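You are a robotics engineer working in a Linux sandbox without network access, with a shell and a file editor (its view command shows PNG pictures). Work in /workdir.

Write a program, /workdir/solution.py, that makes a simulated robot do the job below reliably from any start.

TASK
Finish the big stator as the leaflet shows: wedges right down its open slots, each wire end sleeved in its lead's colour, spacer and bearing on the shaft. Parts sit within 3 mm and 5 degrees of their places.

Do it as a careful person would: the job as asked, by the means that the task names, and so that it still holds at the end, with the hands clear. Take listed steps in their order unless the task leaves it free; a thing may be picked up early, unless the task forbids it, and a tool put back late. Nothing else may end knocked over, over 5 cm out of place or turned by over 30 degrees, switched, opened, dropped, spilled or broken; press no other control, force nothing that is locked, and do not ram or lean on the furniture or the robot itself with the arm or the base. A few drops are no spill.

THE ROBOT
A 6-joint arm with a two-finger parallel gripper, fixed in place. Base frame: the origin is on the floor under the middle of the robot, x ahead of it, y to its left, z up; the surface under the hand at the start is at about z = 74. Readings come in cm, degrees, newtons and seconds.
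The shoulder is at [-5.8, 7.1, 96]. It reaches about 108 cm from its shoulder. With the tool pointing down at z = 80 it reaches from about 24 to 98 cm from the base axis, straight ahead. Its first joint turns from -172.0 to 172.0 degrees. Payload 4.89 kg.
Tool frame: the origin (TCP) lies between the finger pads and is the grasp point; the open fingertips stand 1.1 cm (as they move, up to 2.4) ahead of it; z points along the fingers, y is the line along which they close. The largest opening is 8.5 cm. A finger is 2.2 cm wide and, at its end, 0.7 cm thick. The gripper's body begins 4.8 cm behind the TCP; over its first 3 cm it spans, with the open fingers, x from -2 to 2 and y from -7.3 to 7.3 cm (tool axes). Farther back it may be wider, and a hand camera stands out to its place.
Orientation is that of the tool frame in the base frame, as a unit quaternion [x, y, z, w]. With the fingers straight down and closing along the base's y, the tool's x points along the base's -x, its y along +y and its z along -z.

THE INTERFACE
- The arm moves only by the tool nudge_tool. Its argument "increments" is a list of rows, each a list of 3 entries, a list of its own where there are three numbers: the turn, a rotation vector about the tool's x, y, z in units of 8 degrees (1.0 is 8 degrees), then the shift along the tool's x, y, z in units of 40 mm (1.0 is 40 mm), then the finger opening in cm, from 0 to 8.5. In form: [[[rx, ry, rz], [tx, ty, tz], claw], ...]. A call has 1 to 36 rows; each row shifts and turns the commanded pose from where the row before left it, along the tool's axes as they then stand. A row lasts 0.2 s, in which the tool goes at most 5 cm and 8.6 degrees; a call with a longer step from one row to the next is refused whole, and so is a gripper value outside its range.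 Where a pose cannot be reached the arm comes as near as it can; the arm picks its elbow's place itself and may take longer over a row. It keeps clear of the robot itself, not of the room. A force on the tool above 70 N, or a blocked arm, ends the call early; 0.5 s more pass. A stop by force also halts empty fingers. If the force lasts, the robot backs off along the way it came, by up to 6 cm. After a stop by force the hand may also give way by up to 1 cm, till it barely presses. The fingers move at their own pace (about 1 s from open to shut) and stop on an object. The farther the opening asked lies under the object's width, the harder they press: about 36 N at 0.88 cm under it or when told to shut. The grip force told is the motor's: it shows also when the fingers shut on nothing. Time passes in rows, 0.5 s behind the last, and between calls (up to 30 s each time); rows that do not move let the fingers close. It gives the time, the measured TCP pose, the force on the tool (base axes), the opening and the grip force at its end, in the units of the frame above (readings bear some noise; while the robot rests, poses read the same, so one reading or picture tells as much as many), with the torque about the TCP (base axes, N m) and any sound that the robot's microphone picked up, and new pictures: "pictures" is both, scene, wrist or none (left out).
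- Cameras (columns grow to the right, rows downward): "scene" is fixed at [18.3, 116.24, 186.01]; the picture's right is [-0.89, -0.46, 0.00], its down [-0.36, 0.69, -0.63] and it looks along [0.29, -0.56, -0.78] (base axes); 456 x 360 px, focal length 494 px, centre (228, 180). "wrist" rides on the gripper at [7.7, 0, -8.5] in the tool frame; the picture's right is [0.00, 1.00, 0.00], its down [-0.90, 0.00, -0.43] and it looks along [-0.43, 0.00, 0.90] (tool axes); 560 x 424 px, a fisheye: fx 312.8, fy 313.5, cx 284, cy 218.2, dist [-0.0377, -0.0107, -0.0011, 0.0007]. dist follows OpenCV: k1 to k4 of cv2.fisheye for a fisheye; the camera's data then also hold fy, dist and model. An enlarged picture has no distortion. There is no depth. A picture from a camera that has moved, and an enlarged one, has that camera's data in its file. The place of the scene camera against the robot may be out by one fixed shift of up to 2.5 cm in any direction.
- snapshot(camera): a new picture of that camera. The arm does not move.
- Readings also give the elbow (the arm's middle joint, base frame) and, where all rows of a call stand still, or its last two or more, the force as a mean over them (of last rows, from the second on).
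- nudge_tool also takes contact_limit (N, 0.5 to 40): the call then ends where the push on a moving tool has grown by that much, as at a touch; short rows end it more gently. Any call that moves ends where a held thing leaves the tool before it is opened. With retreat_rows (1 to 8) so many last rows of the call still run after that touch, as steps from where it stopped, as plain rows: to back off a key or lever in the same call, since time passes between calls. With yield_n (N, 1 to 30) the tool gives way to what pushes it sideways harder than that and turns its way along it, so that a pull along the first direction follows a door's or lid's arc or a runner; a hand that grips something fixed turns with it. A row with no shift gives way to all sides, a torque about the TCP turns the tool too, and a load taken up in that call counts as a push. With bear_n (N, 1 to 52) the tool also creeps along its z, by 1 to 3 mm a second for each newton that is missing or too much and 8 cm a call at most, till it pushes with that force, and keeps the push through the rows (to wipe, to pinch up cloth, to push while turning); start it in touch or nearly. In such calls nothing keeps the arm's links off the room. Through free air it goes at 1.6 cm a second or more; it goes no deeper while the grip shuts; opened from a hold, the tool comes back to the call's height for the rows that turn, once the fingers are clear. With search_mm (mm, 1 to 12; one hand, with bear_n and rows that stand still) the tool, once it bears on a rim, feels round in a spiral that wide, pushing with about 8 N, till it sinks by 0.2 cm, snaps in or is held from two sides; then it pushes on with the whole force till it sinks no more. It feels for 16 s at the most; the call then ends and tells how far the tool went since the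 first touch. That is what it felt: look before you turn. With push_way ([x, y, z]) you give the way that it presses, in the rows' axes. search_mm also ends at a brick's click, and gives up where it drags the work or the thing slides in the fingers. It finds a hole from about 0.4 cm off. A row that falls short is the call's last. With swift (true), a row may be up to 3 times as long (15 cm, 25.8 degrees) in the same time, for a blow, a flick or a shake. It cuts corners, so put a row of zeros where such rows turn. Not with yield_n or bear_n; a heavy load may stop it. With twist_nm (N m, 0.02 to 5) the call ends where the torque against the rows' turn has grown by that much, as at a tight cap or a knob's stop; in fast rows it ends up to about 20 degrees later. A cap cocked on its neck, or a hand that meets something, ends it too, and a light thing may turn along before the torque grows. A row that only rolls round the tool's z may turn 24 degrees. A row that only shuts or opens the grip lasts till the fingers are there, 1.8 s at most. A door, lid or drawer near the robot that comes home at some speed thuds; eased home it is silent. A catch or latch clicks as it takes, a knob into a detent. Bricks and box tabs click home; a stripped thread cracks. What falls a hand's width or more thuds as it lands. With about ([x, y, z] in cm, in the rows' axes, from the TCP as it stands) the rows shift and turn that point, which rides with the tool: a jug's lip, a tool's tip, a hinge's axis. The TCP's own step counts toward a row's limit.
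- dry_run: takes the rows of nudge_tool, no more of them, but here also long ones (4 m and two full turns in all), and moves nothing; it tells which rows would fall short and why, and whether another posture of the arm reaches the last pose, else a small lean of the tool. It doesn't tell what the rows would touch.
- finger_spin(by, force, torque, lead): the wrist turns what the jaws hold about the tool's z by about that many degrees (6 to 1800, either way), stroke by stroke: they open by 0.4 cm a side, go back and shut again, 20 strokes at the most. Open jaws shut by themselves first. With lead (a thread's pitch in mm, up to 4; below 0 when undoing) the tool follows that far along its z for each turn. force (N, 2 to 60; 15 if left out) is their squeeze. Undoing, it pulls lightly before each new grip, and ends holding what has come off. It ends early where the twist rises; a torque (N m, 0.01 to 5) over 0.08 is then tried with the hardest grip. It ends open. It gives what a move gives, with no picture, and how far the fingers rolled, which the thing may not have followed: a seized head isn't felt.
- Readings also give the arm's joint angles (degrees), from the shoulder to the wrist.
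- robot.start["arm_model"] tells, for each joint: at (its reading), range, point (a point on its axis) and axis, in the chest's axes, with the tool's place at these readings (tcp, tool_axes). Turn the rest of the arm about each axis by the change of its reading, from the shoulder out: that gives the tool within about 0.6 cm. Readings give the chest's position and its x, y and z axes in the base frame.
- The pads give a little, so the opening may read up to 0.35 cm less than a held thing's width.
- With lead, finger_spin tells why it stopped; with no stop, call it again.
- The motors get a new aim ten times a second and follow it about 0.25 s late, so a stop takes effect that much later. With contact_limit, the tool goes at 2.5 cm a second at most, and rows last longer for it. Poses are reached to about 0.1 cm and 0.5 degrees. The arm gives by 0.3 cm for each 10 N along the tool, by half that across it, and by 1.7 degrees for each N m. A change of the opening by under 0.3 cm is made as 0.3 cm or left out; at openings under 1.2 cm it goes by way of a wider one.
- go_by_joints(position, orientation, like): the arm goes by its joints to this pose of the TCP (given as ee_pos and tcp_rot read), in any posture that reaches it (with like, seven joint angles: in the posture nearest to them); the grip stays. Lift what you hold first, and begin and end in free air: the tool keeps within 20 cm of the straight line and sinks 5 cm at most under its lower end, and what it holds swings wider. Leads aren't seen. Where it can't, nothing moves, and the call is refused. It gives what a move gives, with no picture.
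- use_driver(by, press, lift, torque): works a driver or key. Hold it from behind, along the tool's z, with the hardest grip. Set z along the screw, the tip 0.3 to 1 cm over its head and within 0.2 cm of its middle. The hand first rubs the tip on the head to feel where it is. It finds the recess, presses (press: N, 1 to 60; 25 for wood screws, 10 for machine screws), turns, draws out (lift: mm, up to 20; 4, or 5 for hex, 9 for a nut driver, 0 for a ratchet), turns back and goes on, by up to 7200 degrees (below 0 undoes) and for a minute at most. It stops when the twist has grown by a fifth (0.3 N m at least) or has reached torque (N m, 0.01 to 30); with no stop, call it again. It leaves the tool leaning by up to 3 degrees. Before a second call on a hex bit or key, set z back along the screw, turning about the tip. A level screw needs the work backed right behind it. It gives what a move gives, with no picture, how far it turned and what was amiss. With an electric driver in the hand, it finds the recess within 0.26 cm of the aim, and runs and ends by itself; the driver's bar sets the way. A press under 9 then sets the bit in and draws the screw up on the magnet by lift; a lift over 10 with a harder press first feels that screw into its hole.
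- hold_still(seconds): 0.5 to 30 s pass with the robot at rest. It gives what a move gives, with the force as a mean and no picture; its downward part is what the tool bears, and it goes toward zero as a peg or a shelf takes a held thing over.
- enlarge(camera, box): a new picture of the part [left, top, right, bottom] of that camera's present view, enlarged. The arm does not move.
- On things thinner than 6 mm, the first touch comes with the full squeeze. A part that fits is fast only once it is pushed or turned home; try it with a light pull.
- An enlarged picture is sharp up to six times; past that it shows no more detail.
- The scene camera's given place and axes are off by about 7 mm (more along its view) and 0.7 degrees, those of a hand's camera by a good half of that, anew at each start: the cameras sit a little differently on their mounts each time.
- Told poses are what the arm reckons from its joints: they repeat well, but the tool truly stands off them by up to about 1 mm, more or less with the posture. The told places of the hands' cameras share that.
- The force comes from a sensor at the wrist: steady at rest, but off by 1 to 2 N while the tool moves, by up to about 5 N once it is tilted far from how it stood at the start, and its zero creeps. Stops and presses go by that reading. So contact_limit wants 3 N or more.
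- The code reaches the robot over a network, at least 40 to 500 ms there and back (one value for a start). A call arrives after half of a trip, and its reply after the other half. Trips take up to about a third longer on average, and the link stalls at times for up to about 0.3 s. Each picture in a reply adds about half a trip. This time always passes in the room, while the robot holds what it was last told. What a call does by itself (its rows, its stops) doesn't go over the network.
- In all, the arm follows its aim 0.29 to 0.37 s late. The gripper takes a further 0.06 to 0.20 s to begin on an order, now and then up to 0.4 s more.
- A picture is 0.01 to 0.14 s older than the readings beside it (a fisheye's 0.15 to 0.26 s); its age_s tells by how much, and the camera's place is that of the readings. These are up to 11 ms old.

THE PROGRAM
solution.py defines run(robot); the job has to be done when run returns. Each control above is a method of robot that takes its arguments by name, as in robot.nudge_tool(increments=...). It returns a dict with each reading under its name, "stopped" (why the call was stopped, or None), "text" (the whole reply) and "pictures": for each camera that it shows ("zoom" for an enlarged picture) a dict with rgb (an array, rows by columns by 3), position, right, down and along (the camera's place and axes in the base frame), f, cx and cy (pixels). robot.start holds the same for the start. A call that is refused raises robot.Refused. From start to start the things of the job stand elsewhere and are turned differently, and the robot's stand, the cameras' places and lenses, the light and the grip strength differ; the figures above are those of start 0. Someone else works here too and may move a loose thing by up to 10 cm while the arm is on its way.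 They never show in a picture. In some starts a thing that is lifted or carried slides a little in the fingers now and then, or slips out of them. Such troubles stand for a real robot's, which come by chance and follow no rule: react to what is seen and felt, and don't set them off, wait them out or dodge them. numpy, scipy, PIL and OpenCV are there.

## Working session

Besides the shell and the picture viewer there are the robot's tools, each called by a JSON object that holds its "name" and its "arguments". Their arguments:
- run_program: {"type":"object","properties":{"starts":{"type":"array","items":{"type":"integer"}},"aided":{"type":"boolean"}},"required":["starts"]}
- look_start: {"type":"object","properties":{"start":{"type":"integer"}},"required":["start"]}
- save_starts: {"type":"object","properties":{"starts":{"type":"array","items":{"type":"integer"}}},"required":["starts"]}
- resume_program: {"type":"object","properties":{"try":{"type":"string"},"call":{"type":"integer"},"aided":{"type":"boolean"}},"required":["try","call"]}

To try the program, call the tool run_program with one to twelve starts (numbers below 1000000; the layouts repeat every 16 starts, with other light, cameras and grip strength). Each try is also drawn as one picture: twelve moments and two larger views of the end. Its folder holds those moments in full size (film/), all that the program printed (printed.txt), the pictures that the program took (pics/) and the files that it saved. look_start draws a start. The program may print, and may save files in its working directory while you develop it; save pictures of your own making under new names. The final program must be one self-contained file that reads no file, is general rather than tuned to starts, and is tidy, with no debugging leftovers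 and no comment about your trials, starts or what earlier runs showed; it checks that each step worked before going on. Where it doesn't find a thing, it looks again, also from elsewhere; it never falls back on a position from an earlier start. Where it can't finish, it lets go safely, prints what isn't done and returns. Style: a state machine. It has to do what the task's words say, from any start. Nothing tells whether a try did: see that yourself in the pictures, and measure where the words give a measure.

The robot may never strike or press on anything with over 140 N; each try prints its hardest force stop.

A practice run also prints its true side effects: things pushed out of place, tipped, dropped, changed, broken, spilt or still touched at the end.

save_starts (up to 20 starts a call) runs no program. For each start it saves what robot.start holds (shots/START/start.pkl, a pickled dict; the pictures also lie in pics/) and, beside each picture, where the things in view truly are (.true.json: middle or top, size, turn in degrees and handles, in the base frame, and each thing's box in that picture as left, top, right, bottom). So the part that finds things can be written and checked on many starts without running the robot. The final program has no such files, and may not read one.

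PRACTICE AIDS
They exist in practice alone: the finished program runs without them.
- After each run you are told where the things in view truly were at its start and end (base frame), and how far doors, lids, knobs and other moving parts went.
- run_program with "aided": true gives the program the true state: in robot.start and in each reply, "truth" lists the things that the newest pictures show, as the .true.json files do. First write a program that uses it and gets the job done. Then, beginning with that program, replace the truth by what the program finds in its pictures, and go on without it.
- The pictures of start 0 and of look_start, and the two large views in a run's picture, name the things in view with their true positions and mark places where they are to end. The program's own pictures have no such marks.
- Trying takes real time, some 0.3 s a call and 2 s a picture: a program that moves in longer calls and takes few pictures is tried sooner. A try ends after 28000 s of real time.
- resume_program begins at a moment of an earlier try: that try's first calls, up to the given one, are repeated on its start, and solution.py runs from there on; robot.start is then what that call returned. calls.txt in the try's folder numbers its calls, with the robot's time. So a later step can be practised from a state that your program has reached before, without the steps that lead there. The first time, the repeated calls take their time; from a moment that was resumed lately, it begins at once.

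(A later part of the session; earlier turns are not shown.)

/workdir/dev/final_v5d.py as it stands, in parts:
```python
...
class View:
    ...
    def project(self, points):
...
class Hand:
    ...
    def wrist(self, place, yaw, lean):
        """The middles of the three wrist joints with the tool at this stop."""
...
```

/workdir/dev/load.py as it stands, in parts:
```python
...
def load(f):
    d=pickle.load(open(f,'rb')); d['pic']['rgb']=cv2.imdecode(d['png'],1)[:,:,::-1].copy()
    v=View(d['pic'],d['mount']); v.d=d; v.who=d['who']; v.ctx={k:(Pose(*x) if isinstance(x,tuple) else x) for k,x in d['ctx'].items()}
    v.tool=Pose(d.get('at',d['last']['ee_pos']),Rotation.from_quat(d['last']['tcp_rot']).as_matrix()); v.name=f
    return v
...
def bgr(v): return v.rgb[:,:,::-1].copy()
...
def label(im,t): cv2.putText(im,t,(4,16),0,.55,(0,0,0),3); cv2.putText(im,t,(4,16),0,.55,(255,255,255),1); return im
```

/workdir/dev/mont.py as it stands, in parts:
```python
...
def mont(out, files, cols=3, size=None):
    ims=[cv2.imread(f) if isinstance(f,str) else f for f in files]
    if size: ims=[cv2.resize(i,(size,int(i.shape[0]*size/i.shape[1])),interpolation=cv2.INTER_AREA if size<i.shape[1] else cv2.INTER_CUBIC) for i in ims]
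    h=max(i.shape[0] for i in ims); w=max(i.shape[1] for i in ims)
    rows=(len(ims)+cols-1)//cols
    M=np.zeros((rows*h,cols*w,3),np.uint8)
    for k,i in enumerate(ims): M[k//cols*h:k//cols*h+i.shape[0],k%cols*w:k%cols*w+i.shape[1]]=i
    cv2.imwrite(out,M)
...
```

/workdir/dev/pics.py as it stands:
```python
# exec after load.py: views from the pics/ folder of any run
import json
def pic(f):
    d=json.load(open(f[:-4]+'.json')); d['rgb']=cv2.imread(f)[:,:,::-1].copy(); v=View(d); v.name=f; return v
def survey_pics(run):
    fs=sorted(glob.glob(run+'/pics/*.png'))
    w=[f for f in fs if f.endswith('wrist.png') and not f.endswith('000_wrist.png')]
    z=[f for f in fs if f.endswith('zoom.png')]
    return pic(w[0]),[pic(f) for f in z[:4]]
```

```bash
cd /workdir; cat > dev/t51.py <<'EOF'
exec(open('/workdir/dev/load.py').read()); exec(open('/workdir/dev/pics.py').read())
P={312:(69.5,26.5),313:(64.5,36.5),314:(62.2,43.1),315:(64.5,-23.5),316:(69.5,36.5),317:(64.5,46.5),318:(64.5,36.5),319:(64.5,41.5),320:(64.5,46.5),321:(74.5,26.5),322:(69.5,31.5),323:(64.5,31.5)}
ims=[]
for s,xy in P.items():
    f=max(glob.glob('runs/047_start%d/pics/*wrist.png'%s),key=lambda f:int(os.path.basename(f).split('_')[0]))
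    v=pic(f); c=v.project(np.r_[xy,81.5]); k=2.7
    M=np.array([[k,0,245-k*c[0]],[0,k,245-k*c[1]]])
    ims.append(label(cv2.warpAffine(bgr(v),M,(490,490),flags=cv2.INTER_CUBIC),str(s)))
mont('m.png',ims,4)
EOF
python3 dev/t51.py; cmp solution.py dev/final_v5d.py && echo final; cat runs/041_*/printed.txt runs/047_*/printed.txt | sed 's/.*: //' | sort | uniq -c; grep -l "slipped out" runs/041_*/printed.txt runs/047_*/printed.txt | wc -l
```

```text
final
     24 The stator is finished.
      4 it isn't where it was
      2 it sits badly in the fingers
     23 it slipped out
      1 the views of the stator don't agree
8
```

View /workdir/m.png

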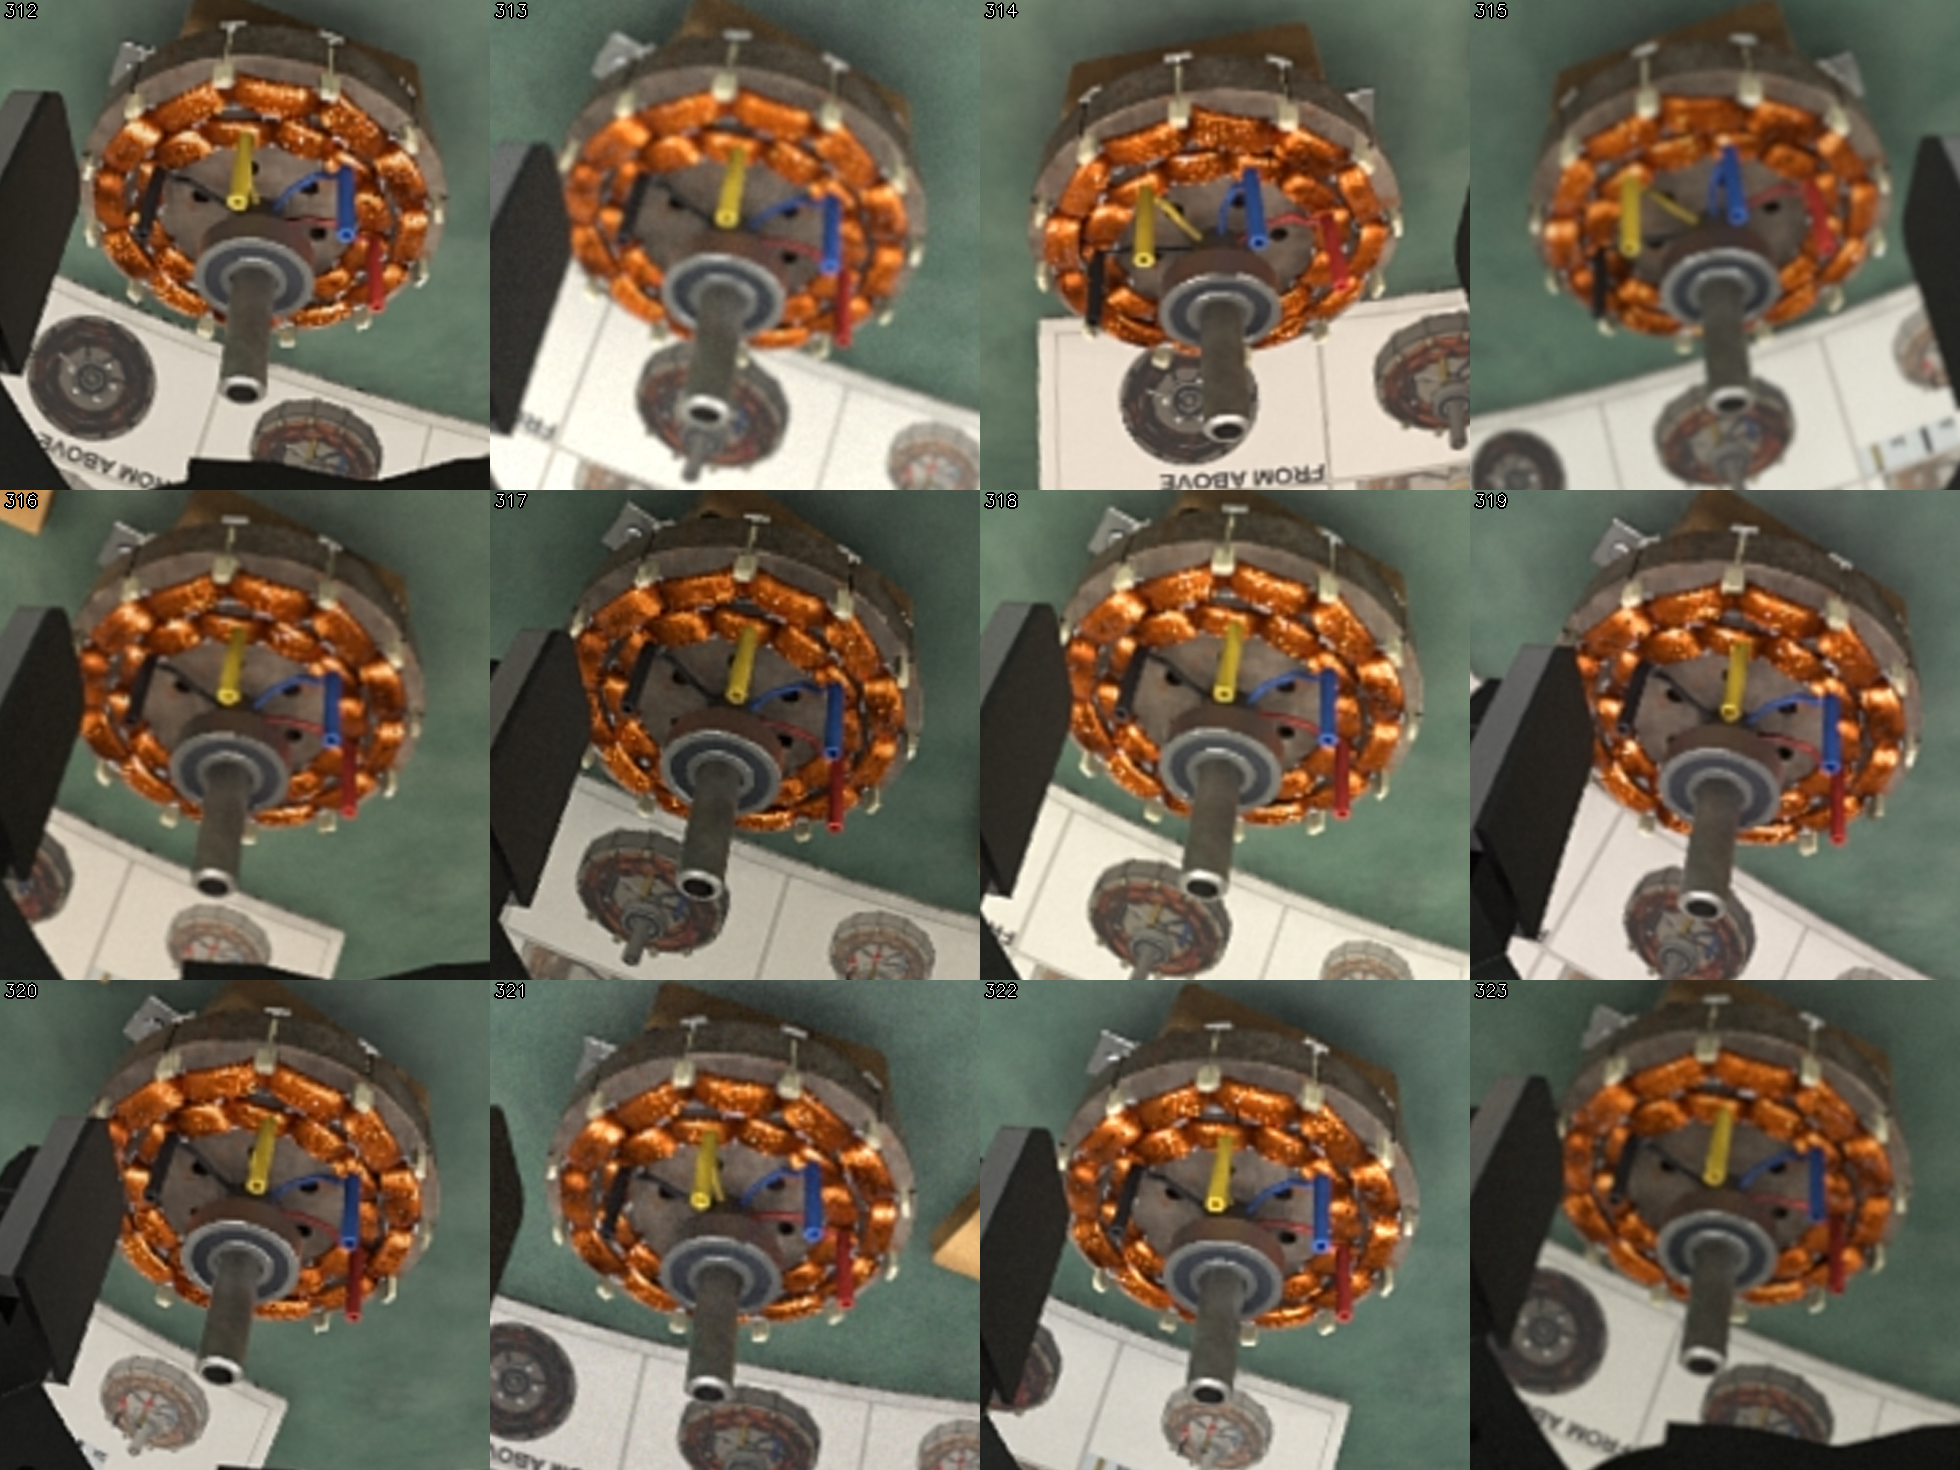

